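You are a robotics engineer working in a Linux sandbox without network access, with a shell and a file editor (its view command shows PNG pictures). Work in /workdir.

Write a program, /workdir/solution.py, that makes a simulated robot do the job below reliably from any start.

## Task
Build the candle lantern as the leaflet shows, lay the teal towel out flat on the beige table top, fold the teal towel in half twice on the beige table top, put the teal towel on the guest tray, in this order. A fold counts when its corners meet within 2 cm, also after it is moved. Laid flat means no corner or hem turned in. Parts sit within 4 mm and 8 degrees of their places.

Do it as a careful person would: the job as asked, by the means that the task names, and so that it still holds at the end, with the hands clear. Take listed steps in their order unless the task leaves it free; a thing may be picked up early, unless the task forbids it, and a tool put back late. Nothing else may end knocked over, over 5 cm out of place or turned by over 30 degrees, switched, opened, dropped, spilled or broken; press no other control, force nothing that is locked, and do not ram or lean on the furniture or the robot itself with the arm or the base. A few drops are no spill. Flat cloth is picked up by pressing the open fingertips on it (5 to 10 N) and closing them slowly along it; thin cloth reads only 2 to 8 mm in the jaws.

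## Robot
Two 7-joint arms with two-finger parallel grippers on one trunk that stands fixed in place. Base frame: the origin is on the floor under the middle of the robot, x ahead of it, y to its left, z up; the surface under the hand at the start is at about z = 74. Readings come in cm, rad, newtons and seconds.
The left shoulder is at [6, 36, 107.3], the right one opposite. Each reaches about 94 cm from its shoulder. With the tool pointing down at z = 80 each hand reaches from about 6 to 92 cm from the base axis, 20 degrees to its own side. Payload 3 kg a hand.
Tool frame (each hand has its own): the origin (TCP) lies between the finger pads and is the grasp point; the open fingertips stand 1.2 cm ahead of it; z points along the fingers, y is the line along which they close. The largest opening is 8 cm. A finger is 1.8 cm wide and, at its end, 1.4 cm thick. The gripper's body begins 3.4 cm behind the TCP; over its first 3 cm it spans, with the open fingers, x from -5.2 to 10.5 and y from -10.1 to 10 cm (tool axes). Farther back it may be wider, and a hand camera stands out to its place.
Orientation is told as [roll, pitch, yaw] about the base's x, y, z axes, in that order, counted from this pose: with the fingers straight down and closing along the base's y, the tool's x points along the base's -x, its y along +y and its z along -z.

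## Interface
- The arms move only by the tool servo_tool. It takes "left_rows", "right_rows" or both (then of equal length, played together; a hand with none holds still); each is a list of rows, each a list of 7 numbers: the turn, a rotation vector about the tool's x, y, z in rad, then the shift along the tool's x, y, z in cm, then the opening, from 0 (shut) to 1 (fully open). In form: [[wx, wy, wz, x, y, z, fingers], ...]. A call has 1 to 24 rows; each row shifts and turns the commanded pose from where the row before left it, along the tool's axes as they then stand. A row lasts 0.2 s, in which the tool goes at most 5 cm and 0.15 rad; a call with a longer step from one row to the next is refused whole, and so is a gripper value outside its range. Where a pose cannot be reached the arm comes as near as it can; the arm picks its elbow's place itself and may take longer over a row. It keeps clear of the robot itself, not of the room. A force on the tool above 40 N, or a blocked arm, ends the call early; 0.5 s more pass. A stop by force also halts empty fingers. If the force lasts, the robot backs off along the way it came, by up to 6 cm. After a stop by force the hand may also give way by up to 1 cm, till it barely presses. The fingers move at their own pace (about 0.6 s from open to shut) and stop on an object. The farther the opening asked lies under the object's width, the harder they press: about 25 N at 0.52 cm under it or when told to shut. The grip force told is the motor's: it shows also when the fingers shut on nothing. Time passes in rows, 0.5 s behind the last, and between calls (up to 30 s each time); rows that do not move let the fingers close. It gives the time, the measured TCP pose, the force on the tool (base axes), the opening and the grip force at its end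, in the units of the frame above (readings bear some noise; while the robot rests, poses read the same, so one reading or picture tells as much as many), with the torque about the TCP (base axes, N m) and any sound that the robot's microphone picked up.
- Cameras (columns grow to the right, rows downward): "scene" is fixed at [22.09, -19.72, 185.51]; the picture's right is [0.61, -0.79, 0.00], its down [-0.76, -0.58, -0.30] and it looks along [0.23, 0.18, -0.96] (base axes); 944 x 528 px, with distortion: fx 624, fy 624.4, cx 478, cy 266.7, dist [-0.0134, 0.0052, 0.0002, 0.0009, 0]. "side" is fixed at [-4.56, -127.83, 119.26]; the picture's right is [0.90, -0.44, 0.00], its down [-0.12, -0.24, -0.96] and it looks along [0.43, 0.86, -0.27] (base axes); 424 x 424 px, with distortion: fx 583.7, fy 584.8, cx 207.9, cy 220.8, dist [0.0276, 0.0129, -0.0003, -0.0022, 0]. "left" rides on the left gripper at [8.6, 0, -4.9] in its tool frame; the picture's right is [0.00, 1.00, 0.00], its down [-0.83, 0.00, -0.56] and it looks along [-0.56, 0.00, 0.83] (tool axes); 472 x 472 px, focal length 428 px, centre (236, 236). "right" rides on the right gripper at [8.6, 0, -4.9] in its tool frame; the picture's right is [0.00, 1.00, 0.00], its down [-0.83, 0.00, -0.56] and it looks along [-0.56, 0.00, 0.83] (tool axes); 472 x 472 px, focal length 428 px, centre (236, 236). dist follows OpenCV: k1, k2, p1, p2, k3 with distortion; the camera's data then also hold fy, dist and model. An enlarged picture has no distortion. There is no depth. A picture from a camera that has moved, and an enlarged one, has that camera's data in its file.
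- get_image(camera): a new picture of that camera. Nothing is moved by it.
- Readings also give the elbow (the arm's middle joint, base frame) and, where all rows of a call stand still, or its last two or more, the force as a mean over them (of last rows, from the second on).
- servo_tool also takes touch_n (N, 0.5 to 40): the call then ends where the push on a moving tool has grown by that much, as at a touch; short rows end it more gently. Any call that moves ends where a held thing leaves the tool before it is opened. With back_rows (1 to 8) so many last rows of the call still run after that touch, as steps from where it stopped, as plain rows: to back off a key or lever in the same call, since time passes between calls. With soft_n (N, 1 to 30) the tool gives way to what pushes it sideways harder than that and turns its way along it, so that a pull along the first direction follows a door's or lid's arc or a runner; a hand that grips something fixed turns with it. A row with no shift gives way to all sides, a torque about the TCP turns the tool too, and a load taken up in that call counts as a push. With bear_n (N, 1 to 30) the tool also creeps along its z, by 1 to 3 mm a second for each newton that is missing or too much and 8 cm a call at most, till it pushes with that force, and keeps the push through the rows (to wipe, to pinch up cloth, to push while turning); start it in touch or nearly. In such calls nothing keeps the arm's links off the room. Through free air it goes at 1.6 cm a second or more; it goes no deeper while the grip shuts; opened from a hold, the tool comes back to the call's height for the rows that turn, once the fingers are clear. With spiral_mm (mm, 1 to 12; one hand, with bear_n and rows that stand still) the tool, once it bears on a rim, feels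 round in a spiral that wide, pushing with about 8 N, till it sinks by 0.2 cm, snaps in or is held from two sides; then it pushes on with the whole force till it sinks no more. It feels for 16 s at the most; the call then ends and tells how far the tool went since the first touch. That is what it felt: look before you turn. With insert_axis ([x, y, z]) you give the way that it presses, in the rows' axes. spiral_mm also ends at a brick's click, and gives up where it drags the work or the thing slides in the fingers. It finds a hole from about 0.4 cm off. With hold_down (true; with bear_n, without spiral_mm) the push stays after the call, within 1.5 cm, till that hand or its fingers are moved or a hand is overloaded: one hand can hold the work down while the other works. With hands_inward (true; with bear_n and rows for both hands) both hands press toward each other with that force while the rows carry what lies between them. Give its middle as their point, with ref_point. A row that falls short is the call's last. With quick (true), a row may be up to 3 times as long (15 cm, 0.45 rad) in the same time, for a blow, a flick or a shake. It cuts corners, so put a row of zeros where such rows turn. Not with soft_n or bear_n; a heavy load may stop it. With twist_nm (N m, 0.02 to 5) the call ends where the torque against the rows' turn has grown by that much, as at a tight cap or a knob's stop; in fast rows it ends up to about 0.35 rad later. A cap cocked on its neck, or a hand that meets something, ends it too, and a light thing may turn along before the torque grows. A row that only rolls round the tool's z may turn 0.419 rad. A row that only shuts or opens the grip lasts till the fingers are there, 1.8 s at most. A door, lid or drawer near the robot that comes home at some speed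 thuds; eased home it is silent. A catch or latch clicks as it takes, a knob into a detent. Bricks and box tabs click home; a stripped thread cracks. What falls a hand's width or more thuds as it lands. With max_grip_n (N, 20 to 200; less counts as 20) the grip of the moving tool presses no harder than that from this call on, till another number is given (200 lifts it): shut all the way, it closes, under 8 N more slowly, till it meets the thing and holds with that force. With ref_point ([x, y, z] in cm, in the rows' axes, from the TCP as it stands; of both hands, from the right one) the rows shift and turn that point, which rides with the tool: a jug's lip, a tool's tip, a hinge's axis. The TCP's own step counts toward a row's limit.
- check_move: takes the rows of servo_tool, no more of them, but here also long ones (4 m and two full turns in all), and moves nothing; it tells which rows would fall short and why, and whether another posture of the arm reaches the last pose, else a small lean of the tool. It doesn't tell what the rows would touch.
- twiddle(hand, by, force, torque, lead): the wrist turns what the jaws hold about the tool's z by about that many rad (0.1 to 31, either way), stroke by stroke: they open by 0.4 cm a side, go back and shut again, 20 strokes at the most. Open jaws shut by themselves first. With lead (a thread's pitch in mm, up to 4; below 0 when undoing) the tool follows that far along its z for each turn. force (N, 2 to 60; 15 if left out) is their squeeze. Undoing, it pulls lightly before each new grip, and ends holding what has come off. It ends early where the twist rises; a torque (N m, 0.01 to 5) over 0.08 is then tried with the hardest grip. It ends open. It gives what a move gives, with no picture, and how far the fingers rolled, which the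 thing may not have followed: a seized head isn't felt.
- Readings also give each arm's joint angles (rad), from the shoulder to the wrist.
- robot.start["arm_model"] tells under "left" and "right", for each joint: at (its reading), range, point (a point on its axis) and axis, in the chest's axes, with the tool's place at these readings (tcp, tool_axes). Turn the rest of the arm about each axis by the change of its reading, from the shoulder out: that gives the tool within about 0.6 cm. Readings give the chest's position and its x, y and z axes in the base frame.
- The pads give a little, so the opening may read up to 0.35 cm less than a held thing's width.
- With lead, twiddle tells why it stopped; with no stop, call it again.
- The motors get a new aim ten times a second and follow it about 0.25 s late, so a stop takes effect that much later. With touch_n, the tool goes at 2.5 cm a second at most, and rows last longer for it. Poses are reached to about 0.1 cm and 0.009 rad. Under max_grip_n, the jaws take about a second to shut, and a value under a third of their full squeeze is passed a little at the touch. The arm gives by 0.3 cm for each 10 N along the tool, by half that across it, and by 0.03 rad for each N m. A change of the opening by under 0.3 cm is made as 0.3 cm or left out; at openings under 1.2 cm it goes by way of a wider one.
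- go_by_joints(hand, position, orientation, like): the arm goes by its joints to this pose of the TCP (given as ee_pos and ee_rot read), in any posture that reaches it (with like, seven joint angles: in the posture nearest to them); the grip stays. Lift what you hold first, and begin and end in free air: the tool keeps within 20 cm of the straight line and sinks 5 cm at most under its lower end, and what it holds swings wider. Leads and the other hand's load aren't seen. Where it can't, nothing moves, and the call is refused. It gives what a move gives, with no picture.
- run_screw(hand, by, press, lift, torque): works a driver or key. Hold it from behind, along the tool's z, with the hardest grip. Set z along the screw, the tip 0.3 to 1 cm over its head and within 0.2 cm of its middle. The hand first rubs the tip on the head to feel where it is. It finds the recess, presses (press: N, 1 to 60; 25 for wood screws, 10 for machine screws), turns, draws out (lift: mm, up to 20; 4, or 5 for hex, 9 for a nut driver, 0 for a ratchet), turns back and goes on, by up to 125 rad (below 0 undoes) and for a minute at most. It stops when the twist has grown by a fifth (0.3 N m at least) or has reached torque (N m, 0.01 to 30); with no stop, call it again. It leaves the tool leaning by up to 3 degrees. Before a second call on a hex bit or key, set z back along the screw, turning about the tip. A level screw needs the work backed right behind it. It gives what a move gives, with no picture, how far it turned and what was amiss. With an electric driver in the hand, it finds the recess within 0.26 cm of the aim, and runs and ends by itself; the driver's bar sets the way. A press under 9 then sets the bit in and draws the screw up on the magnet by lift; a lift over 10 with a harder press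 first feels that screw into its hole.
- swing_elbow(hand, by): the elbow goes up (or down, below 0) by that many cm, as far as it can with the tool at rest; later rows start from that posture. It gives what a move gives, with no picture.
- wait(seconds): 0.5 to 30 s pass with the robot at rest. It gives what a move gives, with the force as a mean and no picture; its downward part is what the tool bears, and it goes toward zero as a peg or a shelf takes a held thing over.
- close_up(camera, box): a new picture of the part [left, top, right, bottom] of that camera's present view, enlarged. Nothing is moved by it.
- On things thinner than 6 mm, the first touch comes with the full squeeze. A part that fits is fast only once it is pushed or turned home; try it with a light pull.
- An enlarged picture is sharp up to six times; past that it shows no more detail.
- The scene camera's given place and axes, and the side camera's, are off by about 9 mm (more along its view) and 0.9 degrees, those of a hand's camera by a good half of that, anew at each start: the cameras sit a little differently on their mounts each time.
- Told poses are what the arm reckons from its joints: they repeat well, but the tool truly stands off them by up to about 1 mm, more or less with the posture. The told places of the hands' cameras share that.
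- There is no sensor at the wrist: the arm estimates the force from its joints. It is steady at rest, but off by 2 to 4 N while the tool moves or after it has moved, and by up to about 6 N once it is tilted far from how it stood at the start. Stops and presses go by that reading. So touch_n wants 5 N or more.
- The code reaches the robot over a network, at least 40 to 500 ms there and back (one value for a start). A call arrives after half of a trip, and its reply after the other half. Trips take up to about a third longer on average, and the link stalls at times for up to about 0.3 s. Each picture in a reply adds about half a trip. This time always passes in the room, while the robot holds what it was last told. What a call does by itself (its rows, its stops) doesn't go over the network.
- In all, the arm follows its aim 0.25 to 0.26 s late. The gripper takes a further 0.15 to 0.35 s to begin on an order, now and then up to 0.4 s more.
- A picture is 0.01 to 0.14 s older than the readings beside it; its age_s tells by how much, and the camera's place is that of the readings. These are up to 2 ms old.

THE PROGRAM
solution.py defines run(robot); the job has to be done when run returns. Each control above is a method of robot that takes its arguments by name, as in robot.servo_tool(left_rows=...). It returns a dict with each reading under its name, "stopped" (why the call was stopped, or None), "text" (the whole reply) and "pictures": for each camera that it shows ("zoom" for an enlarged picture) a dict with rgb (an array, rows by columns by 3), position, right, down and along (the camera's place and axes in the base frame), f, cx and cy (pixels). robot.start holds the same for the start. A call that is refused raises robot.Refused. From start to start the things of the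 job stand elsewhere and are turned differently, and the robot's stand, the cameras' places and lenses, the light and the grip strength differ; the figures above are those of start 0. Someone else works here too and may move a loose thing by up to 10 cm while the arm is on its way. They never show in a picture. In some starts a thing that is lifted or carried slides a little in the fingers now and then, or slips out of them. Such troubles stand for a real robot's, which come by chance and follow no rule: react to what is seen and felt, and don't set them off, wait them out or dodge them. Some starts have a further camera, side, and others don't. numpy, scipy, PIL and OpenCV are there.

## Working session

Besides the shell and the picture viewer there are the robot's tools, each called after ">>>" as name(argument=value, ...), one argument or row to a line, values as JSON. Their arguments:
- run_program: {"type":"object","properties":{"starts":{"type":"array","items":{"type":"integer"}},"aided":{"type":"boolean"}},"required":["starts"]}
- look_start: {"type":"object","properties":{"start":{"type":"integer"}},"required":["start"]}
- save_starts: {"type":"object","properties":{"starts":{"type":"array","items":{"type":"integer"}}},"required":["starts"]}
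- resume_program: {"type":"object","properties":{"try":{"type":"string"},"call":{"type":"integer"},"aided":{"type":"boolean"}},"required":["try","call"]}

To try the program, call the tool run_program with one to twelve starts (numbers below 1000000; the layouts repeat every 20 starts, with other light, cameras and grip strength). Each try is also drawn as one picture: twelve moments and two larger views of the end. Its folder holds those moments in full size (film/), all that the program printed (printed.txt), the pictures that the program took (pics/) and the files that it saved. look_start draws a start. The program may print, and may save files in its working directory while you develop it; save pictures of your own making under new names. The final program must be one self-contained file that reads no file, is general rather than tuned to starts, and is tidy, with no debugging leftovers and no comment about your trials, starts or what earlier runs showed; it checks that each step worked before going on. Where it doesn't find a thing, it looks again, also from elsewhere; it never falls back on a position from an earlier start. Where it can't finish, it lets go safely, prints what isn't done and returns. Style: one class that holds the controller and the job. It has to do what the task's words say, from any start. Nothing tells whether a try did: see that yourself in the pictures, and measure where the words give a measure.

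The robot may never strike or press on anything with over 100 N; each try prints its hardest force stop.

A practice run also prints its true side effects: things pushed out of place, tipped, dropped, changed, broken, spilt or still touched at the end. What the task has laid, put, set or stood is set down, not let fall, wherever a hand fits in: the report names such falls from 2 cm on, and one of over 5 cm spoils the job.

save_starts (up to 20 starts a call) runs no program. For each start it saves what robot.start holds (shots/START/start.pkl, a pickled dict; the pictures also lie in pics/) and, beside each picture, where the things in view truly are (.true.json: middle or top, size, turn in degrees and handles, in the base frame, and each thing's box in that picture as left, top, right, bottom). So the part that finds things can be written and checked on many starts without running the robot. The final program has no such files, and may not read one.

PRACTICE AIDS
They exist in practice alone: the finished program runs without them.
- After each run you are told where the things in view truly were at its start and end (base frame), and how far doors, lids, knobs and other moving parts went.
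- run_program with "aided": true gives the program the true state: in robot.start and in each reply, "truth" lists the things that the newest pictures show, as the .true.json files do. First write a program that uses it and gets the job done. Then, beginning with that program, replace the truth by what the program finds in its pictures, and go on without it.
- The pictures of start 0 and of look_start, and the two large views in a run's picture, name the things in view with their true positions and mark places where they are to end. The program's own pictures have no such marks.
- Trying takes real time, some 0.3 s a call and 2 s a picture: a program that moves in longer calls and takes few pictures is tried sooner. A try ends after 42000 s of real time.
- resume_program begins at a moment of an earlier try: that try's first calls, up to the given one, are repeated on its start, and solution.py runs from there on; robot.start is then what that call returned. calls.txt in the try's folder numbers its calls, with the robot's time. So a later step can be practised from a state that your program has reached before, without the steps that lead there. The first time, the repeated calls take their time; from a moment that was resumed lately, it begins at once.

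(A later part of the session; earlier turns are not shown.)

```bash
cd /workdir && sed -n 520,830p src/main.py
```

```text
        pixels = self.pixels(view, np.c_[points, np.full(len(points), TABLE + 0.8)]).reshape(50, -1, 2)
        strip = cv2.remap(view.tint, pixels, None, cv2.INTER_LINEAR)
        steps = np.linalg.norm(ndimage.gaussian_filter(strip, (0.8, 1, 0), order=(0, 1, 0)), axis=2)
        best = np.zeros(steps.shape[1])
        for row in np.clip(steps / 0.02 - 0.5, 0, 1):
            best = ndimage.maximum_filter1d(best, 5) + row
        return best.max() / len(steps)

    # ------------------------------------------------------------------ the lantern

    def sight_ring(self, hand, radii, guess, axes):
        """Hovers over a ring and measures its centre, always from the same place in the tool's axes."""
        for _ in range(3):
            self.travel({hand: (guess - axes @ (2.5, 0, 13), axes)})
            view = self.look(hand)
            centre, score = self.fit_ring(view, radii, guess, 2.0)
            if score < 0.45:
                return None, view
            if np.linalg.norm(centre - guess) < 0.8:
                break
            guess = centre
        return centre, view

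    def foot_offset(self, view, name):
        """How far along the tool's x a held part's foot stands, by the arc that faces the camera."""
        part, (position, axes) = PARTS[name], self.pose[view.hand]
        angles = heading(axes[:, 0]) + np.linspace(-1.15, 1.15, 48)
        foot, score = self.fit_ring(view, part.radii[:1], position - (0, 0, part.grip), 0.9, angles=angles)
        return (foot - position)[:2] @ axes[:2, 0] if score > 0.4 else None

    def search(self, name):
        """Looks for a part that is not where it was: round that place, then all over the table."""
        sweeps = [("left", [(self.near + x, self.wall - y) for x in (10, 24, 36) for y in (22, 38)]),
                  ("right", [(self.near + x, self.tray.middle[1] + y) for y in (44, 22, 2) for x in (10, 24, 36)])]
        if name in self.last_seen:
            spot = self.last_seen.pop(name)[:2]
            spot[1] = min(spot[1], self.wall - 20)
            sweeps.insert(0, ("left" if spot[1] > 5 else "right", spot + [(0, -6), (0, 5), (9, 0)]))
        for hand, spots in sweeps:
            self.park(OTHER[hand])
            poses = [self.overlook(hand, (max(x, 40), y), 50, 0.45 if x > 36 else 0.7) for x, y in spots]
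            if self.find_parts([name], list(self.views_from(hand, poses))):
                return
        raise RuntimeError(f"the {name} was not found standing")

    def part_stance(self, hand, name, foot, pitches):
        yaws = {yaw: 0.4 * abs(yaw) for yaw in np.arange(-1.8, 1.81, 0.2)}
        return self.stance(hand, foot + (0, 0, PARTS[name].grip), yaws, pitches, ignore=name)

    def pick(self, hand, name):
        """Takes a part by its sides and lifts it gently. It looks twice on the way down."""
        part, foot = PARTS[name], self.places[name]
        stance = self.part_stance(hand, name, foot, (0, 0.15, 0.3, 0.45, -0.15) if hand == "left" else (0,))
        self.opening[hand] = OPEN
        rim, _ = self.sight_ring(hand, part.radii, foot + (0, 0, part.height), stance.axes)
        if rim is not None:
            self.move({hand: [(rim + (0, 0, 6),), (rim + (0, 0, 3),)]}, 3)
            nearer, score = self.fit_ring(self.look(hand), part.radii, rim, 1.0)
        if rim is None or score < 0.4 or np.linalg.norm(nearer - rim) > 0.6:
            self.last_seen[name] = self.places.pop(name)
            raise RuntimeError(f"the {name} is no longer where it was")
        self.places[name] = foot = rim - (0, 0, part.height)
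        grip = foot + (0, 0, part.grip)
        if self.move({hand: [(grip,)]}, 0.5, touch_n=9) and self.at(hand)[2] > grip[2] + 0.4:
            raise RuntimeError(f"the fingers met something on the way down to the {name}")
        self.fingers([hand], [0])
        if not -0.6 < self.gap(hand) - 2 * part.radii[0] < 0.3:
            raise RuntimeError(f"the fingers missed the {name}")
        self.held[hand] = name
        expected = (foot - self.at(hand))[:2] @ self.pose[hand][1][:2, 0]
        seen = self.foot_offset(self.look(hand), name) if hand == "right" else None
        self.rise([hand], 8, 1.0)
        del self.places[name]
        return Record(pitch=stance.pitch, bias=seen - expected if seen is not None and abs(seen - expected) < 0.35 else 0)

    def free_spot(self, hands):
        """A place on the table, away from the other things, that these hands reach."""
        def freedom(xy):
            gaps = [np.linalg.norm(xy - foot[:2]) - 9 for foot in self.places.values()]
            gaps.append(np.linalg.norm(self.heap - xy, axis=1).min() - 5)
            gaps += [4 - 2 * self.strain(hand, above(xy, height), attitude()) for hand in hands for height in (3, 20)]
            return min(gaps) - 0.02 * np.linalg.norm(xy - self.at(hands[0])[:2]) - 0.2 * max(0, xy[1] - 14)

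        spots = lattice(self.near + np.arange(7, 29, 2), np.arange(self.tray.middle[1] + 20, self.wall - 14, 2))
        return above(max(spots, key=freedom), 0)

    def set_down(self, hand, foot, pitch=0.0):
        name = self.held[hand]
        grip = foot + (0, 0, PARTS[name].grip)
        axes = self.part_stance(hand, name, foot, (pitch,)).axes
        self.travel({hand: (grip + (0, 0, 9), axes)})
        self.move({hand: [(grip + (0, 0, 1.5),)]}, 3)
        self.move({hand: [(grip - (0, 0, 0.6),)]}, 0.3, touch_n=6)
        self.fingers([hand], [OPEN])
        self.held[hand], self.places[name] = None, foot
        self.rise([hand], 12)

    def insert(self, name, bias):
        """Lowers the held part into its seat, lets go once it is home, and checks how it stands."""
        part, cup = PARTS[name], PARTS["cup"]
        radii, height = (POCKET.radii, POCKET.height) if name == "cup" else (cup.radii, cup.seat + cup.height)
        axes = attitude()
        self.travel({"right": (above(self.pocket[:2] - 14 * self.tray.axis + (0, 15), part.grip + 9), axes)})
        for _ in range(4):
            target, view = self.sight_ring("right", radii, above(self.pocket, height), axes)
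            if target is None:
                raise RuntimeError(f"the seat of the {name} is no longer where it was")
            self.pocket = above(target, POCKET.height)
            offset = self.foot_offset(view, name)
            if offset is None or abs(offset - bias) > 0.7:
                raise RuntimeError(f"the {name} has slid in the fingers")
            home = above(target - (offset - bias) * axes[:, 0], part.seat + part.grip)
            self.move({"right": [(above(home, part.lip + part.grip + 3),), (above(home, part.lip + part.grip + 1),)]}, 2.5)
            self.move({"right": [(home - (0, 0, 0.5),)]}, 0.4, touch_n=6)
            if 0.35 < self.at("right")[2] - home[2] < 2.3:
                self.fingers(["right"], [0, 0], bear_n=8, spiral_mm=3)
            if abs(self.at("right")[2] - home[2]) < 0.35:
                break
            self.rise(["right"], part.lip + 1, 1.5)
        else:
            raise RuntimeError(f"the {name} does not go into its seat")
        self.fingers(["right"], [OPEN])
        self.held["right"], self.places[name] = None, above(target, part.seat)
        self.move({"right": [(above(self.at("right"), part.seat + part.height + 3),)]}, 2)
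        if not self.seated(name):
            raise RuntimeError(f"the {name} does not stand in its seat")
        del self.places[name]

    def seated(self, name):
        part = PARTS[name]
        rim, _ = self.sight_ring("right", part.radii, above(self.pocket, part.seat + part.height), attitude())
        return rim is not None and np.linalg.norm((rim - self.pocket)[:2]) < 0.55

    def build_lantern(self):
        self.survey()
        self.heap = self.look_at_towel().points[::20]
        for name in PARTS:
            for _ in range(6):
                try:
                    if name not in self.places:
                        self.search(name)
                    if self.strain("right", self.places[name] + (3, 3, 20), attitude()) > 0:
                        self.park("right")
                        pitch = self.pick("left", name).pitch
                        self.set_down("left", self.free_spot(HANDS), pitch)
                    self.park("left")
                    self.insert(name, self.pick("right", name).bias)
                    break
                except RuntimeError as trouble:
                    print(f"Setback: {trouble}")
                    self.let_go()
                    self.park("left")
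                    self.find_tray()
            else:
                raise RuntimeError(f"the {name} could not be put in its place")

    # ------------------------------------------------------------------ handling cloth

    @property
    def bench(self):
        """The free stretch of table between the tray, the leaflet and the robot."""
        right = self.tray.middle[1] + (np.abs(self.tray.axis) @ (TRAY.width, TRAY.length)) / 2
        ends = [self.leaflet.foot + side * LEAFLET.width / 2 * across(self.leaflet.back) for side in (-1, 1)]
        return Record(near=max(self.near + 1.3, 25.5), far=min(end[0] for end in ends), middle=max(0, right + 29.5))

    def look_at_towel(self, spot=None, height=58):
        """Looks for the towel with the right hand, moving on till it sees all of it."""
        self.park("left")
        middle = vec(max(self.near + 16.5, 42), self.bench.middle)
        spots = [middle if spot is None else spot, middle + (8, -25), middle + (8, 15), self.tray.middle]
        towel = None
        for _ in range(4):
            self.travel({"right": self.overlook("right", spots.pop(0) + (0.11 * height, 0), height, 0.4)})
            towel = self.find_towel(self.look("right")) or towel
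            if towel and towel.whole:
                break
            if towel:
                spots.insert(0, towel.box.middle)
                height = 60
        if not towel:
            raise RuntimeError("the towel was not found")
        return towel

    def pinch(self, grips, opening, layers=1, start=5.3, outward=None):
        """Presses the open fingertips on the cloth and closes them slowly along it; grips maps each hand
        to a spot and its axes. Returns the hands that came up empty.

        With outward, the spot is that of the inner fingertip, which stays there while the outer one,
        set lower, comes from beyond the hem and so takes all the layers.
        """
        def pose(hand, gap, height):
            spot, axes = grips[hand]
            point = above(spot, height)
            if outward is not None:
                sign = np.sign(axes[:2, 1] @ outward)
                axes = tilted(axes, sign * axes[:2, 1], min(0.25, 0.3 * layers / gap))
                point += sign * axes[:, 1] * gap / 2
            return on_tips(point, axes, gap)

        self.move({hand: [pose(hand, opening, start + 3), pose(hand, opening, start)] for hand in grips}, 3)
        if any(np.linalg.norm(self.at(hand) - pose(hand, opening, start)[0]) > 1 for hand in grips):
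            raise RuntimeError("the towel lies out of reach")
        resting = np.mean([self.state[hand + "_wrist_force"][2] for hand in grips])
        self.move({hand: [pose(hand, opening, 0.3 * layers + (0.1 if outward is None else -0.2))] for hand in grips},
                  0.5, touch_n=8)
        gaps = [opening] * 2 + list(np.arange(opening, 0.7 + 0.45 * layers, -0.36))
        while gaps:
            steps = {}
            for hand in grips:
                height = self.at(hand)[2] - pose(hand, gaps[0], 0)[0][2]
                steps[hand] = [pose(hand, gap, height) for gap in gaps] + [(*pose(hand, gaps[-1] - 0.4, height)[:2], 0)] * 2
            if not self.play(steps, bear_n=10 + float(np.clip(resting - 0.5, -1.5, 2.5))):
                break
            gaps = [gap for gap in gaps[1:] if gap < max(map(self.gap, grips)) - 0.1]
        else:
            self.fingers(grips, [0, 0])
        for hand in grips:
            self.held[hand] = "towel"
        goals = {hand: [(self.at(hand) + (0, 0, 2.0),)] for hand in grips}
        try:
            self.move(goals, 1.5)
        except RuntimeError:
            self.move(goals, 1.5)
        missed = [hand for hand in grips if self.gap(hand) < 0.15]
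        for hand in missed:
            self.held[hand] = None
        return missed

    def check_hold(self, hands, least=0.1):
        if any(self.gap(hand) < least for hand in hands):
            raise RuntimeError("the towel slipped out of the fingers")

    def release(self, hands, opening=4.0, still=None):
        """Opens the fingers slowly; with still, the finger that lies that way stays where it is."""
        steps = {}
        for hand in hands:
            position, axes = self.pose[hand]
            shift = 0 if still is None else -axes[:, 1] * np.sign(axes[:2, 1] @ still) / 2
            steps[hand] = [(position + shift * (gap - self.gap(hand)) + (0, 0, 0.03 * row), axes, gap)
                           for row, gap in enumerate(np.linspace(self.gap(hand) + 0.8, opening, 7), 1)]
            self.held[hand] = None
        self.play(steps)

    def turn_out(self, way, opening):
        """Lets go of a hem that has curled back, and sweeps it over with the trailing fingers."""
        self.release(HANDS, opening, way)
        sweep = ((opening / 2 + 0.5, 0.1), (opening / 2 + 3.7, 2.3), (opening / 2 + 3.7, 8))
        self.move({hand: [(self.at(hand) + (*(ahead * way), up), tilted(self.pose[hand][1], -way, 0.1)) for ahead, up in sweep]
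                   for hand in HANDS}, 2)

    # ------------------------------------------------------------------ laying the towel flat

    def tip_grip(self, hand, tip, closing, inset=3.2, turn=0.0):
        """Where and how to pinch a tip, the fingers closing about along the given direction."""
        xy = tip.point + inset * tip.inward
        yaws = {}
        for flip, (skew, cost) in itertools.product((-1, 1), ((0, 0), (-0.4, 1), (0.4, 1), (-0.8, 2), (0.8, 2), (1.57, 3))):
            yaw = wrap(heading(closing) + flip * math.pi / 2 + skew)
            later = SIDE[hand] * wrap(yaw + turn)
            yaws[yaw] = cost + 0.5 * abs(later + 0.6) + 3 * max(0, later - 1.4, -2.2 - later)
        stance = self.stance(hand, above(xy, 1.6), yaws)
        stance.xy = xy
        return stance

    def take_tip(self, hand, tip, crosswise=False):
        """Pinches a tip of the towel after a closer look; returns the way the cloth ran from it."""
        for attempt in range(4):
            grip = self.tip_grip(hand, tip, across(tip.inward) if crosswise else tip.inward)
            self.travel({hand: (above(tip.point + 2 * tip.inward, 16), grip.axes, OPEN)})
            towel = self.find_towel(self.look(hand))
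            tips = [seen for seen in (towel.tips if towel else []) if np.linalg.norm(seen.point - tip.point) < 4 + attempt]
            if tips:
                tip = min(tips, key=lambda seen: np.linalg.norm(seen.point - tip.point) + seen.angle / 30)
            elif not towel or np.linalg.norm(towel.points - tip.point - 3 * tip.inward, axis=1).min() > 1:
                break
            grip = self.tip_grip(hand, tip, across(tip.inward) if crosswise else tip.inward, 3.2 + 0.6 * attempt)
            if not self.pinch({hand: (grip.xy, grip.axes)}, 6.0 if attempt or crosswise else 5.0):
                return wrap(heading(tip.inward) - grip.yaw)
            crosswise = not crosswise
        raise RuntimeError("a tip of the towel could not be pinched")

    def stretch(self, span, yaws):
        """Lifts the towel with both hands and draws it taut; returns how far apart the hands are."""
        bench = self.bench
        x = max(bench.near + 23, 53)
        self.move({hand: [(above(self.at(hand), max(12, self.at(hand)[2] - TABLE)),),
                          (above((x, bench.middle + SIDE[hand] * span / 2), 34), attitude(yaws[hand]))]
                   for hand in HANDS})
        for _ in range(3):
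            self.check_hold(HANDS)
            self.move({hand: [(above((x, bench.middle + SIDE[hand] * 27), 34),)] for hand in HANDS}, 0.5, touch_n=5)
            span = self.at("left")[1] - self.at("right")[1]
            if span > 53 or self.state["right_wrist_force"][1] - self.state["left_wrist_force"][1] > 4:
                break
        self.check_hold(HANDS)
        return span

    def spread(self, span, yaws, length, margin):
        """Lays the towel, which hangs so long from both hands, on the bench from the far side to the near.
        Its hem meets the table in motion, so that it trails out. margin is the cloth in the fingers."""
        bench = self.bench
        end = bench.near + margin
        run = min(length + 8, bench.far + 0.3 - end)

        def path(hand, points):
            y = bench.middle + SIDE[hand] * span / 2
            axes = self.stance(hand, above((end, y), 2.4), {yaws[hand]: 0}).axes
            return [(above((end + back, y), height), axes) for back, height in points]

        self.move({hand: path(hand, [(run, length + 1.2)]) for hand in HANDS}, 3)
        self.note(self.robot.wait(seconds=1.5))
```

```bash
cd /workdir && sed -n 830,1135p src/main.py
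```

```text
        self.note(self.robot.wait(seconds=1.5))
        self.check_hold(HANDS)
        curve = [(run - 3, length + 0.2), (run - 11, length - 2.7), (0.42 * run, 0.6 * length), (3.5, 4.4), (0, 2.4)]
        self.move({hand: path(hand, curve) for hand in HANDS}, 4.8)

    def trail(self, hand):
        """Hangs the towel from one hand and draws its end along the table; returns the tip of that end."""
        free, side = OTHER[hand], SIDE[hand]
        x, y = max(self.near + 18, 47), self.bench.middle
        for top, low in ((58, 22), (34, 9)):
            self.park(free)
            self.move({hand: [(above((x, y - side * 8), top), attitude(0, -0.04 * low))]})
            self.note(self.robot.wait(seconds=0.5))
            self.move({hand: [(above((x, y + side * 6), (top + low) / 2), attitude(0, -0.027 * low)),
                              (above((x, y + side * 27), low), attitude())],
                       free: [(), self.viewpoint(above((x, y - side * 6), 0), 40, 0.3)]})
            self.check_hold([hand])
            tail = self.find_towel(self.look(free))
            tip = min(tail.tips, key=lambda tip: side * tip.point[1], default=None) if tail else None
            if tip and side * (tip.point[1] - y) < 5:
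                return tip
        raise RuntimeError("the towel's hanging end was not found")

    def spread_by_diagonal(self, towel, skip):
        """Hangs the towel by a tip and takes the tip that hangs lowest, till both are opposite corners.

        A square tip is likely a true corner. So are those that trailed when the towel was last laid, and
        of a folded towel the near left one. skip passes over tips that were tried in vain.
        """
        folded = towel.area > 0.85 * towel.box.length * towel.box.width
        liking = vec(-0.2, 0.2) if folded else vec(0.12 * (towel.area > 450), 0)

        def hand_for(tip):
            return "left" if tip.point[1] > self.bench.middle + 4 else "right"

        def cost(tip):
            return abs(tip.angle - 105) / 25 + self.tip_grip(hand_for(tip), tip, tip.inward).cost - liking @ tip.point

        tip = sorted(towel.tips, key=cost)[skip % len(towel.tips)]
        hand = hand_for(tip)
        self.park(OTHER[hand])
        runs = {hand: self.take_tip(hand, tip)}
        self.rise([hand], 6)
        for hangs in range(1, 5):
            free, side = OTHER[hand], SIDE[hand]
            if self.held[free]:
                self.move({hand: [(self.at(hand) + (0, 0, 6),)], free: [(self.at(free) + (0, side * 6, -8),)]}, 3)
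                self.release([free], 5.0)
                self.move({free: [(self.at(free) + (0, -side * 8, 6),)]})
            runs[free] = self.take_tip(free, self.trail(hand), crosswise=True)
            yaws = {key: float(np.clip(wrap(-SIDE[key] * math.pi / 2 - runs[key]), -1.5, 1.5)) for key in HANDS}
            span = self.stretch(np.linalg.norm(self.at("left") - self.at("right")), yaws)
            if span > (47, 45, 40, 0)[hangs - 1]:
                break
            hand = free
        self.spread(span - 4, yaws, 25.5, 5.0)
        self.release(HANDS)
        self.rise(HANDS, 8)

    def square_tips(self, towel):
        """For each corner of the towel's rectangle, nearest first, the square tip that lies in it, or None."""
        box = towel.box
        corners = [box.middle + a * box.length / 2 * box.axis + b * box.width / 2 * across(box.axis)
                   for a in (-1, 1) for b in (-1, 1)]
        return [next((tip for tip in towel.tips if tip.angle < 131 and np.linalg.norm(tip.point - corner) < 3), None)
                for corner in sorted(corners, key=lambda corner: corner[0])]

    def long_edge(self, towel):
        """A long edge to lift the towel by, with a grip for each end; or None.

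        That is the near edge if it lies clean. Else it is the farthest one that shows from end to end,
        for one that runs under other cloth would wrap the towel round itself.
        """
        pairs, way = itertools.combinations(towel.tips, 2), 1
        near_tips = self.square_tips(towel)[:2]
        if all(near_tips) and towel.area > 0.9 * TOWEL.length * TOWEL.width and towel.box.width > TOWEL.width - 0.3:
            pairs, way = [near_tips], -1
        choices = []
        for pair in pairs:
            right, left = sorted(pair, key=lambda tip: tip.point[1])
            edge = left.point - right.point
            misfit, outward = np.linalg.norm(edge) - TOWEL.length, -way * unit(across(edge))
            behind = np.sum((towel.points - left.point) @ outward < 0) * CELL ** 2
            if edge[1] < 25 or not -7 < misfit < 2.5 or behind < 200 or min(left.angle, right.angle) > 135:
                continue
            score = self.hem_score(towel.view, right.point, left.point)
            if score > 0.66:
                tips, turn = {"left": left, "right": right}, math.pi / 2 - heading(edge)
                grips = {hand: self.tip_grip(hand, tips[hand], outward, turn=turn) for hand in HANDS}
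                cost = abs(misfit) / 2 - 8 * score + sum(max(0, tip.angle - 112) / 15 - 0.2 * tip.point[0] for tip in pair)
                choices.append(Record(cost=cost, tips=tips, grips=grips, turn=turn, outward=outward))
        return min(choices, key=lambda choice: choice.cost, default=None)

    def spread_by_edge(self, edge):
        missed, margin = HANDS, 3.6 if TUNE.scoop else 4.8
        self.travel({hand: (above(grip.xy, 15), grip.axes, 5.0) for hand, grip in edge.grips.items()})
        for extra in (0, 0.9, 1.8):
            spots = {hand: edge.grips[hand].xy + extra * edge.tips[hand].inward for hand in missed}
            if TUNE.scoop and not extra:
                missed = self.pinch({hand: (spots[hand] - 0.3 * edge.tips[hand].inward - 1.5 * edge.outward, edge.grips[hand].axes)
                                     for hand in missed}, 4.4, 1, 3.3, edge.outward)
            else:
                missed = self.pinch({hand: (spots[hand], edge.grips[hand].axes) for hand in missed}, 5.0 + extra / 2, start=3.3)
            if not missed:
                break
        else:
            raise RuntimeError("a corner of the towel could not be pinched")
        yaws = {hand: wrap(grip.yaw + edge.turn) for hand, grip in edge.grips.items()}
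        span = self.stretch(min(np.linalg.norm(self.at("left") - self.at("right")), 36), yaws)
        self.spread(span - (1.2 if span < 45 else 4), yaws, TOWEL.width + 1.7 - margin, margin)
        if edge.outward[0] > 0:
            self.turn_out(vec(-1, 0), TUNE.free)
        else:
            self.release(HANDS, 6.0, vec(1, 0))
            self.rise(HANDS, 8)

    def lies_flat(self, towel):
        """Whether the outline is that of the whole towel, with four square corners, all on the table."""
        return (all(self.square_tips(towel)) and towel.area > 0.962 * TOWEL.length * TOWEL.width
                and abs(towel.box.axis[1]) > 0.85 and towel.points[:, 0].min() > self.near - 0.6)

    def flatten(self):
        """Spreads the towel till it lies flat; returns its outline."""
        lifts = setbacks = 0
        for _ in range(24):
            try:
                towel = self.look_at_towel()
                if self.lies_flat(towel):
                    return towel
                edge = self.long_edge(towel) if lifts < 6 and setbacks < 2 else None
                lifts = lifts + 1 if edge else 0
                if edge:
                    self.spread_by_edge(edge)
                else:
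                    self.spread_by_diagonal(towel, setbacks)
                setbacks = 0
            except RuntimeError as trouble:
                print(f"Setback: {trouble}")
                setbacks += 1
                self.let_go()
        raise RuntimeError("the towel could not be laid flat")

    # ------------------------------------------------------------------ folding the towel

    @staticmethod
    def leftward(towel):
        """The axis of the towel's rectangle that points most to the left."""
        axis = max((towel.box.axis, across(towel.box.axis)), key=lambda axis: abs(axis[1]))
        return axis * np.sign(axis[1])

    @staticmethod
    def crossing(towel, axis, along):
        """The two ends of a cut across the towel, so far along an axis from its middle; the right one first."""
        lengthwise, crosswise = ((towel.points - towel.box.middle) @ np.c_[axis, across(axis)]).T
        cut = crosswise[np.abs(lengthwise - along) < 1]
        if not len(cut):
            raise RuntimeError("the towel's outline has a gap")
        return towel.box.middle + along * axis + np.outer(np.percentile(cut, (0.5, 99.5)), across(axis))

    def check_fold(self, towel, length, width):
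        if not (-2 < towel.box.length - length < 3 and -1.5 < towel.box.width - width < 3
                and towel.area > 0.85 * towel.box.length * towel.box.width):
            raise RuntimeError(f"the folded towel measures {towel.box.length:.1f} by {towel.box.width:.1f} cm")

    def first_fold(self, towel):
        """Lifts the towel by its short midline, so that it hangs double, and lays it down to the right.

        The next fold will push the inner layer out by its own thickness. To share that between both
        pairs of corners, the wrists lean apart here, which sets the upper layer a little nearer.
        """
        outward, reach = -across(self.leftward(towel)), TOWEL.width / 2 - 3.2
        x = max(self.near + 16.5, 42.5, min(self.bench.far - 21.5, 54))
        y = max(self.tray.middle[1] + 28.5, -13, 36 - math.sqrt(max(0, 77 ** 2 - (x + reach - 6) ** 2)))
        spots = {hand: self.crossing(towel, outward, SIDE[hand] * reach).mean(0) + 0.3 * across(outward) for hand in HANDS}
        lean = max((0.05, 0.15, 0.25), key=lambda pitch: pitch - self.strain("left", above(spots["left"] + (1, -3), 2), attitude(0, pitch)))
        pitches, rolls = {"left": lean, "right": lean - 0.35}, {"left": TUNE.far, "right": -TUNE.near}
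        grips = {hand: (spots[hand], attitude(heading(outward) + TUNE.psi, pitches[hand])) for hand in HANDS}

        def paths(points):
            return {hand: [(above((x + SIDE[hand] * reach, y + back), height),
                            tilted(attitude(TUNE.psi, pitches[hand]), vec(0, 1), np.clip(rolls[hand], -most, most)))
                           for back, height, most in points] for hand in HANDS}

        self.travel({hand: (above(xy, 18) + (0, 6 * SIDE[hand], 0), axes, 6.0) for hand, (xy, axes) in grips.items()})
        if self.pinch(grips, 6.0, start=2.0):
            raise RuntimeError("the towel's midline could not be pinched")
        self.move(paths([(towel.box.middle[1] - y, 12, 0), (towel.box.middle[1] - y + 2, 25, 0.5), (26, 24, 1.2)]), 3)
        self.note(self.robot.wait(seconds=1.5))
        self.check_hold(HANDS)
        self.move(paths([(23, 22.5, 1.2), (15, 19.7, 1.2), (10, 13.3, 1.0), (5, 7.5, 0.7), (2, 4.6, 0.35), (0, 3, 0.2)]), 4.8)
        self.release(HANDS)
        self.rise(HANDS, 8)
        half = self.look_at_towel(vec(x + 2, y + 10), 50)
        self.check_fold(half, TOWEL.width, TOWEL.length / 2)
        return half

    def second_fold(self, half):
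        """Takes both layers at the far edge and turns them over, kept taut, onto the near edge."""
        axis = self.leftward(half)
        edge = np.array([self.crossing(half, axis, along)[0] for along in np.linspace(-5, 8, 6)])
        axis = unit(vec(np.polyfit(edge[:, 1], edge[:, 0], 1)[0], 1))
        outward, grips, hems = -across(axis), {}, {}
        for hand in HANDS:
            along = (half.box.middle - edge.mean(0)) @ axis + SIDE[hand] * (half.box.width / 2 - 3.2)
            spot = edge.mean(0) + along * axis
            grips[hand] = spot - TUNE.margin * outward, attitude(heading(outward) - SIDE[hand] * math.pi / 2, -0.25)
            hems[hand] = spot - TOWEL.width * outward
        self.travel({hand: (above(xy, 16), axes, TUNE.margin + 0.8) for hand, (xy, axes) in grips.items()})
        self.pinch(grips, TUNE.margin + 0.8, 2, 2.8, outward)
        self.check_hold(HANDS, 0.45)
        first, last = TOWEL.width - TUNE.margin + 0.4, TUNE.end + TUNE.margin - 4.6
        arc = [(last + (first - last) * (1 + math.cos(angle)) / 2, 1.2 + (TUNE.apex - 1.2) * math.sin(angle))
               for angle in np.linspace(0.4, 2.8, 8)] + [(last, 2.8)]
        self.move({hand: [on_tips(above(hems[hand] + ahead * outward, height), grips[hand][1]) for ahead, height in arc]
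                   for hand in HANDS}, 2.8)
        self.check_hold(HANDS, 0.3)
        self.turn_out(-outward, TUNE.gape)
        packet = self.look_at_towel((hems["left"] + hems["right"]) / 2 + 7 * outward, 42)
        self.check_fold(packet, TOWEL.length / 2, TOWEL.width / 2)
        return packet

    def put_on_tray(self, packet):
        """Takes the folded towel by its last fold and draws it, fold first, over the rim into the tray."""
        axis, side = self.leftward(packet), across(self.tray.axis)
        outward, yaw = -across(axis), heading(axis)
        spot = self.crossing(packet, axis, 0.3)[0] - 5.5 * outward
        self.travel({"right": (above(spot, 16), attitude(yaw), 6.3)})
        self.pinch({"right": (spot, attitude(yaw))}, 6.3, 4, 4.0, outward)
        self.check_hold(["right"], 0.7)
        start, square = self.at("right")[:2], heading(self.tray.axis)
        bay = self.tray.middle + TRAY.bay * self.tray.axis
        turn = [(start + (4, -3), 5, yaw - 0.4, 0.1), (start + (5, -9), 5, yaw - 1, 0.2), (start + (4, -15), 5.5, square, 0.25)]
        enter = [(bay + back * side, height, square, lean)
                 for back, height, lean in ((21, 6, 0.3), (17, 8.5, 0.5), (3, 8.5, 0.5), (-1.5, 7.5, 0.5), (-2.4, 5, 0))]
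        self.move({"right": [(above(xy, height), tilted(attitude(yaw), across(vec(math.cos(yaw), math.sin(yaw))), lean))
                             for xy, height, yaw, lean in turn + enter]}, 1.8)
        self.check_hold(["right"], 0.5)
        self.move({"right": [(above(self.at("right"), 3.4),)]}, 0.5, touch_n=6)
        self.release(["right"], 6.5, side)
        self.rise(["right"], 8, 2)
        packet = self.look_at_towel(bay, 42)
        self.check_fold(packet, TOWEL.length / 2, TOWEL.width / 2)
        if np.any(np.abs((packet.points - bay) @ np.c_[self.tray.axis, side]).max(0) > vec(*TRAY.bay_size) / 2 + 1.5):
            raise RuntimeError("the towel does not lie within the tray")

    def serve_towel(self):
        for _ in range(4):
            towel = self.flatten()
            try:
                self.put_on_tray(self.second_fold(self.first_fold(towel)))
                return
            except RuntimeError as trouble:
                print(f"Setback: {trouble}")
                self.let_go()
        raise RuntimeError("the towel could not be folded and laid on the tray")

    # ------------------------------------------------------------------ the job

    def lay_down(self, hand):
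        """Lays whatever a hand holds on a free part of the table."""
        if self.held[hand] in PARTS:
            self.set_down(hand, self.free_spot([hand]), math.asin(self.pose[hand][1][2, 0]))
            return
        x, y = max(self.near + 14, 46), self.bench.middle
        self.travel({hand: (above((x, y - 6 * SIDE[hand]), 26), attitude())})
        self.move({hand: [(above((x, y + 12 * SIDE[hand]), 9),)]}, 3)
        self.move({hand: [(above(self.at(hand), 4),)]}, 0.5, touch_n=8)
        self.release([hand])

    def let_go(self):
        """Sets down whatever the hands still hold and takes them clear."""
        for hand in HANDS:
            if self.gap(hand) < 0.1:
                if self.held[hand] in PARTS:
                    self.last_seen[self.held[hand]] = self.at(hand)
                self.held[hand] = None
        if all(self.held.values()):
            self.held["left"] = None
        for hand in sorted(HANDS, key=lambda hand: bool(self.held[hand])):
            for _ in range(3):
                try:
                    if self.held[hand]:
                        self.lay_down(hand)
                    if self.gap(hand) < OPEN - 2:
                        self.fingers([hand], [min(OPEN, self.gap(hand) + 3)])
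                    self.park(hand)
                    break
                except (RuntimeError, self.robot.Refused) as trouble:
                    print(f"Setback: {trouble}")

    def run(self):
        steps = [("the lantern", self.build_lantern), ("the towel", self.serve_towel)]
        while steps:
            try:
                steps[0][1]()
                steps.pop(0)
            except (RuntimeError, self.robot.Refused) as trouble:
                print(f"Not done: {' and '.join(name for name, _ in steps)} ({trouble}).")
                self.let_go()
                return
        self.park("right")
        print("Done: the lantern is built and the folded towel lies on the tray.")


def run(robot):
    Job(robot).run()
```

```bash
cd /workdir && cat tools/mock.py | head -150; cat tools/build.sh; cat tools/sm.py; cat tools/fd.py; cat tools/ed.py
```

```text
# crude kinematic stand-in with a painter's renderer, to catch crashes before a real run
import pickle,json,glob,sys,runpy,os,numpy as np,cv2,math
from scipy.spatial.transform import Rotation as Rot
R0=np.diag([-1.,1.,-1.]); A=lambda *a:np.array(a,float)
class Refused(Exception): pass
PP={'brass candle cup':(2.9,2.2,(150,100,20)),'votive candle':(1.85,5.2,(215,205,180)),'amber glass chimney':(2.6,8.4,(170,90,30))}
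class M:
    Refused=Refused
    def __init__(s,i):
        s.start=pickle.load(open(f'/workdir/shots/{i}/start.pkl','rb')); s.r={k:v for k,v in s.start.items() if k!='pictures'}
        T={t['name']+('_top' if 'top' in t else ''):t for f in glob.glob(f'/workdir/shots/{i}/pics/*.true.json') for t in json.load(open(f))['things']}
        s.cx,s.cy=T['beige table top_top']['top'][:2]; s.leaf=T['leaflet']; s.p={n:A(*T[n]['centre'][:2],74) for n in PP}; s.h={}; s.cloth=set()
        c=A(*T['teal towel']['centre'][:2]); s.tw=c+A((-9,-9),(-3,0),(-11,10),(0,6),(9,10),(8,-10)); s.stage=int(sys.argv[2]) if len(sys.argv)>2 else 0
        s.fail=set(map(int,sys.argv[3:])); s.ng=0
    def pose(s,h): return np.array(s.r[h+'_ee_pos']),Rot.from_euler('xyz',s.r[h+'_ee_rot']).as_matrix()@R0
    def servo_tool(s,**k):
        rel=None; s.r['stopped']=None
        for h in('left','right'):
            p,R=s.pose(h); rows=k.get(h+'_rows') or []; assert len(rows)<=24; json.dumps(k)
            for w in rows:
                q=3 if k.get("quick") else 1; assert np.linalg.norm(w[:3])<=0.15*q and np.linalg.norm(w[3:6])<=5*q and 0<=w[6]<=1,w
                p=p+R@w[3:6]; R=R@Rot.from_rotvec(w[:3]).as_matrix(); g=w[6]*8
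                if h in s.h:
                    n,o=s.h[h]; fl=74+(0 if p[1]>s.cy-22 else {2.9:.6,1.85:1,2.6:.95}[PP[n][0]]); p[2]=max(p[2],fl-o[2]); s.p[n]=p+o
                    if g>2*PP[n][0]: del s.h[h]
                    else: g=2*PP[n][0]
                elif h in s.cloth:
                    if g>2: s.cloth.discard(h); rel=p
                    else: g=1.6
                elif g==0 and s.r[h+'_finger_gap']>0:
                    s.ng+=1; n=min(PP,key=lambda n:np.linalg.norm(s.p[n][:2]-p[:2]))
                    if s.ng in s.fail: pass
                    elif np.linalg.norm(s.p[n][:2]-p[:2])<1 and 'bear_n' not in k: s.h[h]=(n,s.p[n]-p); g=2*PP[n][0]
                    elif p[2]<79: s.cloth.add(h); g=1.6
                s.r[h+'_finger_gap']=round(g,2)
            s.r[h+'_ee_pos']=[round(float(x),2) for x in p]; s.r[h+'_ee_rot']=list(Rot.from_matrix(R@R0).as_euler('xyz'))
        if rel is not None and not s.cloth:
            s.stage+=1; x=rel[0]; y=(s.r['left_ee_pos'][1]+s.r['right_ee_pos'][1])/2; B=lambda x,y,a,b:A((x,y),(x+a,y),(x+a,y+b),(x,y+b))
            s.tw=[0,A((x,y-26.7),(x+24.6,y-10.4),(x+17.7,y),(x+24.6,y+10.4),(x,y+26.7)),B(x-4,y-22.3,29.5,44.6),B(x-3.2,y,29.5,22.5),B(x-4,y-11.2,15.5,22.5),B(x-11,rel[1]-5,22.5,15)][min(s.stage,5)]
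        s.r['t']+=0.5+0.2*len(k.get('left_rows') or k.get('right_rows')); return dict(s.r)
    def swing_elbow(s,**k): return dict(s.r)
    def wait(s,seconds): return dict(s.r)
    def go_by_joints(s,hand,position,orientation,like=None):
        s.r[hand+"_ee_pos"]=list(position); s.r[hand+"_ee_rot"]=list(orientation); return dict(s.r)
    def get_image(s,camera):
        c=dict(s.start['pictures'][camera])
        if camera not in('left','right'): return {'pictures':{camera:c}}
        p,R=s.pose(camera); c.update(position=p+R@[8.6,0,-4.9],right=R@[0,1,0],down=R@[-.828,0,-.561],along=R@[-.561,0,.828]); im=np.full((472,472,3),(110,100,85),np.uint8)
        def poly(P,col):
            d=(np.array(P,float)-c['position'])@np.array([c['right'],c['down'],c['along']]).T; o=[]
            for a,b in zip(d,np.roll(d,-1,0)):
                if a[2]>1: o.append(a)
                if (a[2]>1)!=(b[2]>1): o.append(a+(b-a)*(1-a[2])/(b[2]-a[2]))
            if len(o)>2: o=np.array(o); cv2.fillPoly(im,[np.int32(16*(236+427.6*o[:,:2]/o[:,2:]))],col,cv2.LINE_AA,4)
        box=lambda x,y,a,b,z:[(x-a,y-b,z),(x+a,y-b,z),(x+a,y+b,z),(x-a,y+b,z)]; an=np.linspace(0,6.283,48); disc=lambda q,r:q+np.c_[r*np.cos(an),r*np.sin(an),0*an]
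        poly(box(s.cx,s.cy,35,65,74),(195,160,112)); a=math.radians(s.leaf['yaw']+90); n=A(math.cos(a),math.sin(a),0); t=A(-n[1],n[0],0); F=A(*s.leaf['centre'][:2],74)-9.65*n; U=14*n+A(0,0,26.5)
        poly([F-21*t,F+21*t,F+21*t+U,F-21*t+U],(200,195,180)); poly(box(s.cx-13,s.cy-34.5,17.5,11,76.2),(95,64,47)); poly(disc(A(s.cx+.5,s.cy-34.5,75.55),2.975),(60,40,30))
        poly(np.c_[s.tw,np.full(len(s.tw),74.4)],(100,130,115))
        for n,(r,H,col) in PP.items():
            for z in np.linspace(0,H,25): poly(disc(s.p[n]+[0,0,z],r),tuple(int(v*.7) for v in col))
            poly(disc(s.p[n]+[0,0,H],r),col)
            if r>2: poly(disc(s.p[n]+[0,0,H],r-.24),tuple(int(v*.6) for v in col))
        c['rgb']=im; return {**({'truth':[{'name':'teal towel','own_corners':[[67.6,22.5,74.3],[38.3,22.3,74.3],[38.6,-22.3,74.3],[68.1,-22,74.3]]}]} if os.environ.get('TRUTH') else {}),'pictures':{camera:c},'stopped':None,'text':''}
os.makedirs('/tmp/mock',exist_ok=True); os.chdir('/tmp/mock'); os.system('rm -f p*.pkl')
runpy.run_path(os.environ.get('SOL','/workdir/solution.py'))['run'](M(int(sys.argv[1])))
cd /workdir; cat src/main.py dev/spy.py "$@" > solution.py
import sys,re,glob
# compact towel history per start
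for d in sorted(glob.glob(f'runs/{sys.argv[1]}_start*')):
    out=[]; n=0
    for l in open(d+'/log.txt'):
        t=l.split('s ')[0]
        if m:=re.search(r' look_at_towel .*area (\d+) .* v(\d+)',l): out.append(f'{m[1]}(v{m[2]})')
        elif m:=re.search(r' (spread_by_diagonal|spread_by_edge|first_fold|second_fold|put_on_tray) +-> (RAISED .{0,45})?',l): out.append({'spread_by_diagonal':'D','spread_by_edge':'E','first_fold':'F1','second_fold':'F2','put_on_tray':'TRAY'}[m[1]]+(f'!{m[2][7:].strip()}!' if m[2] else ''))
        elif 'lies_flat  -> True' in l: out.append(f'FLAT@{t}')
        elif ' insert chimney' in l and 'RAISED' not in l: out=[x for x in out if x.startswith('[')]+[f'L@{t}']
        elif l.startswith('Setback') and not any(x.startswith('L@') for x in out): out.append('['+l[9:45].strip()+']')
        elif re.match(r'\w*Error|Not done|Done|END',l): out.append(l.strip()[:90])
    print(d[-7:],' '.join(out)); print()
import sys,glob,json,numpy as np
np.set_printoptions(precision=1,suppress=True,floatmode='fixed')
rows=[]
for run in sys.argv[1:]:
  for d in sorted(glob.glob(f'runs/{run}_start*')):
    cur=None
    for l in open(d+'/log.txt'):
        if not l.startswith('DATA'): continue
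        r=json.loads(l[5:]); K=np.array(r.pop('K')); tag=r.pop('tag'); r.pop('t')
        if tag=='flat':
            o=np.argsort(K[:,1]); b=sorted(o[:2],key=lambda i:K[i,0]); t=sorted(o[2:],key=lambda i:K[i,0]); L=[b[0],t[0],t[1],b[1]]
            cur=dict(d=d[5:8]+'_'+d.split('start')[1],P=r); rows.append(cur)
        else: cur[tag]=K[L]
for c in rows:
    s=c['d']+' '+' '.join(f'{k[:2]}{v}' for k,v in c['P'].items())
    if 'half' in c:
        H=c['half']; ex=(H[3]-H[0])[:2]; ex/=np.linalg.norm(ex); B=np.c_[ex,[-ex[1],ex[0]]]
        s+=f"\n     half n{(H[1]-H[0])[:2]@B} f{(H[2]-H[3])[:2]@B} z{H[:,2]}"
        if 'packet' in c:
            P=c['packet']; q=(P[1:,:2]-P[0,:2])@B; D=max(np.linalg.norm((a-b)[:2]) for a in P for b in P)
            s+=f" | L2{q[0]} L3{q[1]} L4{q[2]} z{P[:,2]} S{-q[0,0]+q[2,0]-q[1,0]:.1f} D{D:.1f}"
        if 'tray' in c: P=c['tray']; s+=f" tray D{max(np.linalg.norm((a-b)[:2]) for a in P for b in P):.1f}"
    print(s)
import sys,re,glob,numpy as np
np.set_printoptions(precision=1,suppress=True,floatmode='fixed')
def vs(s): return [np.array(v.split(),float) for v in re.findall(r'\[([-\d. ]+)\]',s)]
for d in sorted(glob.glob(f'runs/{sys.argv[1]}_start*')):
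    L=open(d+'/log.txt').read().split('\n'); a0=0
    for i,l in enumerate(L):
        if m:=re.search(r' look_at_towel .*area (\d+) .* v(\d+)',l): a0=m[1]; v0=m[2]; i0=i
        if ' spread_by_edge  -> None' in l:
            blk=L[i0:i]; nxt=next((re.search(r'area (\d+)',x)[1] for x in L[i:] if 'look_at_towel' in x and 'area' in x),'?')
            sp=[x for x in blk if ' spread ' in x][0]; rel=[x for x in blk if ' release ' in x][0]; to=[x for x in blk if ' turn_out ' in x][0]; st=[x for x in blk if ' stretch ' in x][0]
            e=[x for x in blk if 'long_edge' in x][0]; turn=re.search(r'turn=(\S+)\)',e)[1]
            s=f"{d[-2:]} v{v0} {a0}->{nxt} turn {turn} n{sum(' pinch ' in x for x in blk)} span {re.search(r'-> (\S+)',st)[1][:4]}"
            K=vs(sp.split('|')[0]); H=vs(sp.split('|')[1])[::2]; g=re.findall(r' g(\S+)',sp); K2=vs(rel.split('|')[0]); K3=vs(to.split('|')[0])
            for h,gg in zip(H,g):
                k=int(np.argmin([np.linalg.norm((c-h)[:2]) for c in K])); o=h*[1,1,0]
                s+=f" | g{gg} {K[k]-o} {K2[k]-o} {K3[k]-o}"
            print(s)
```

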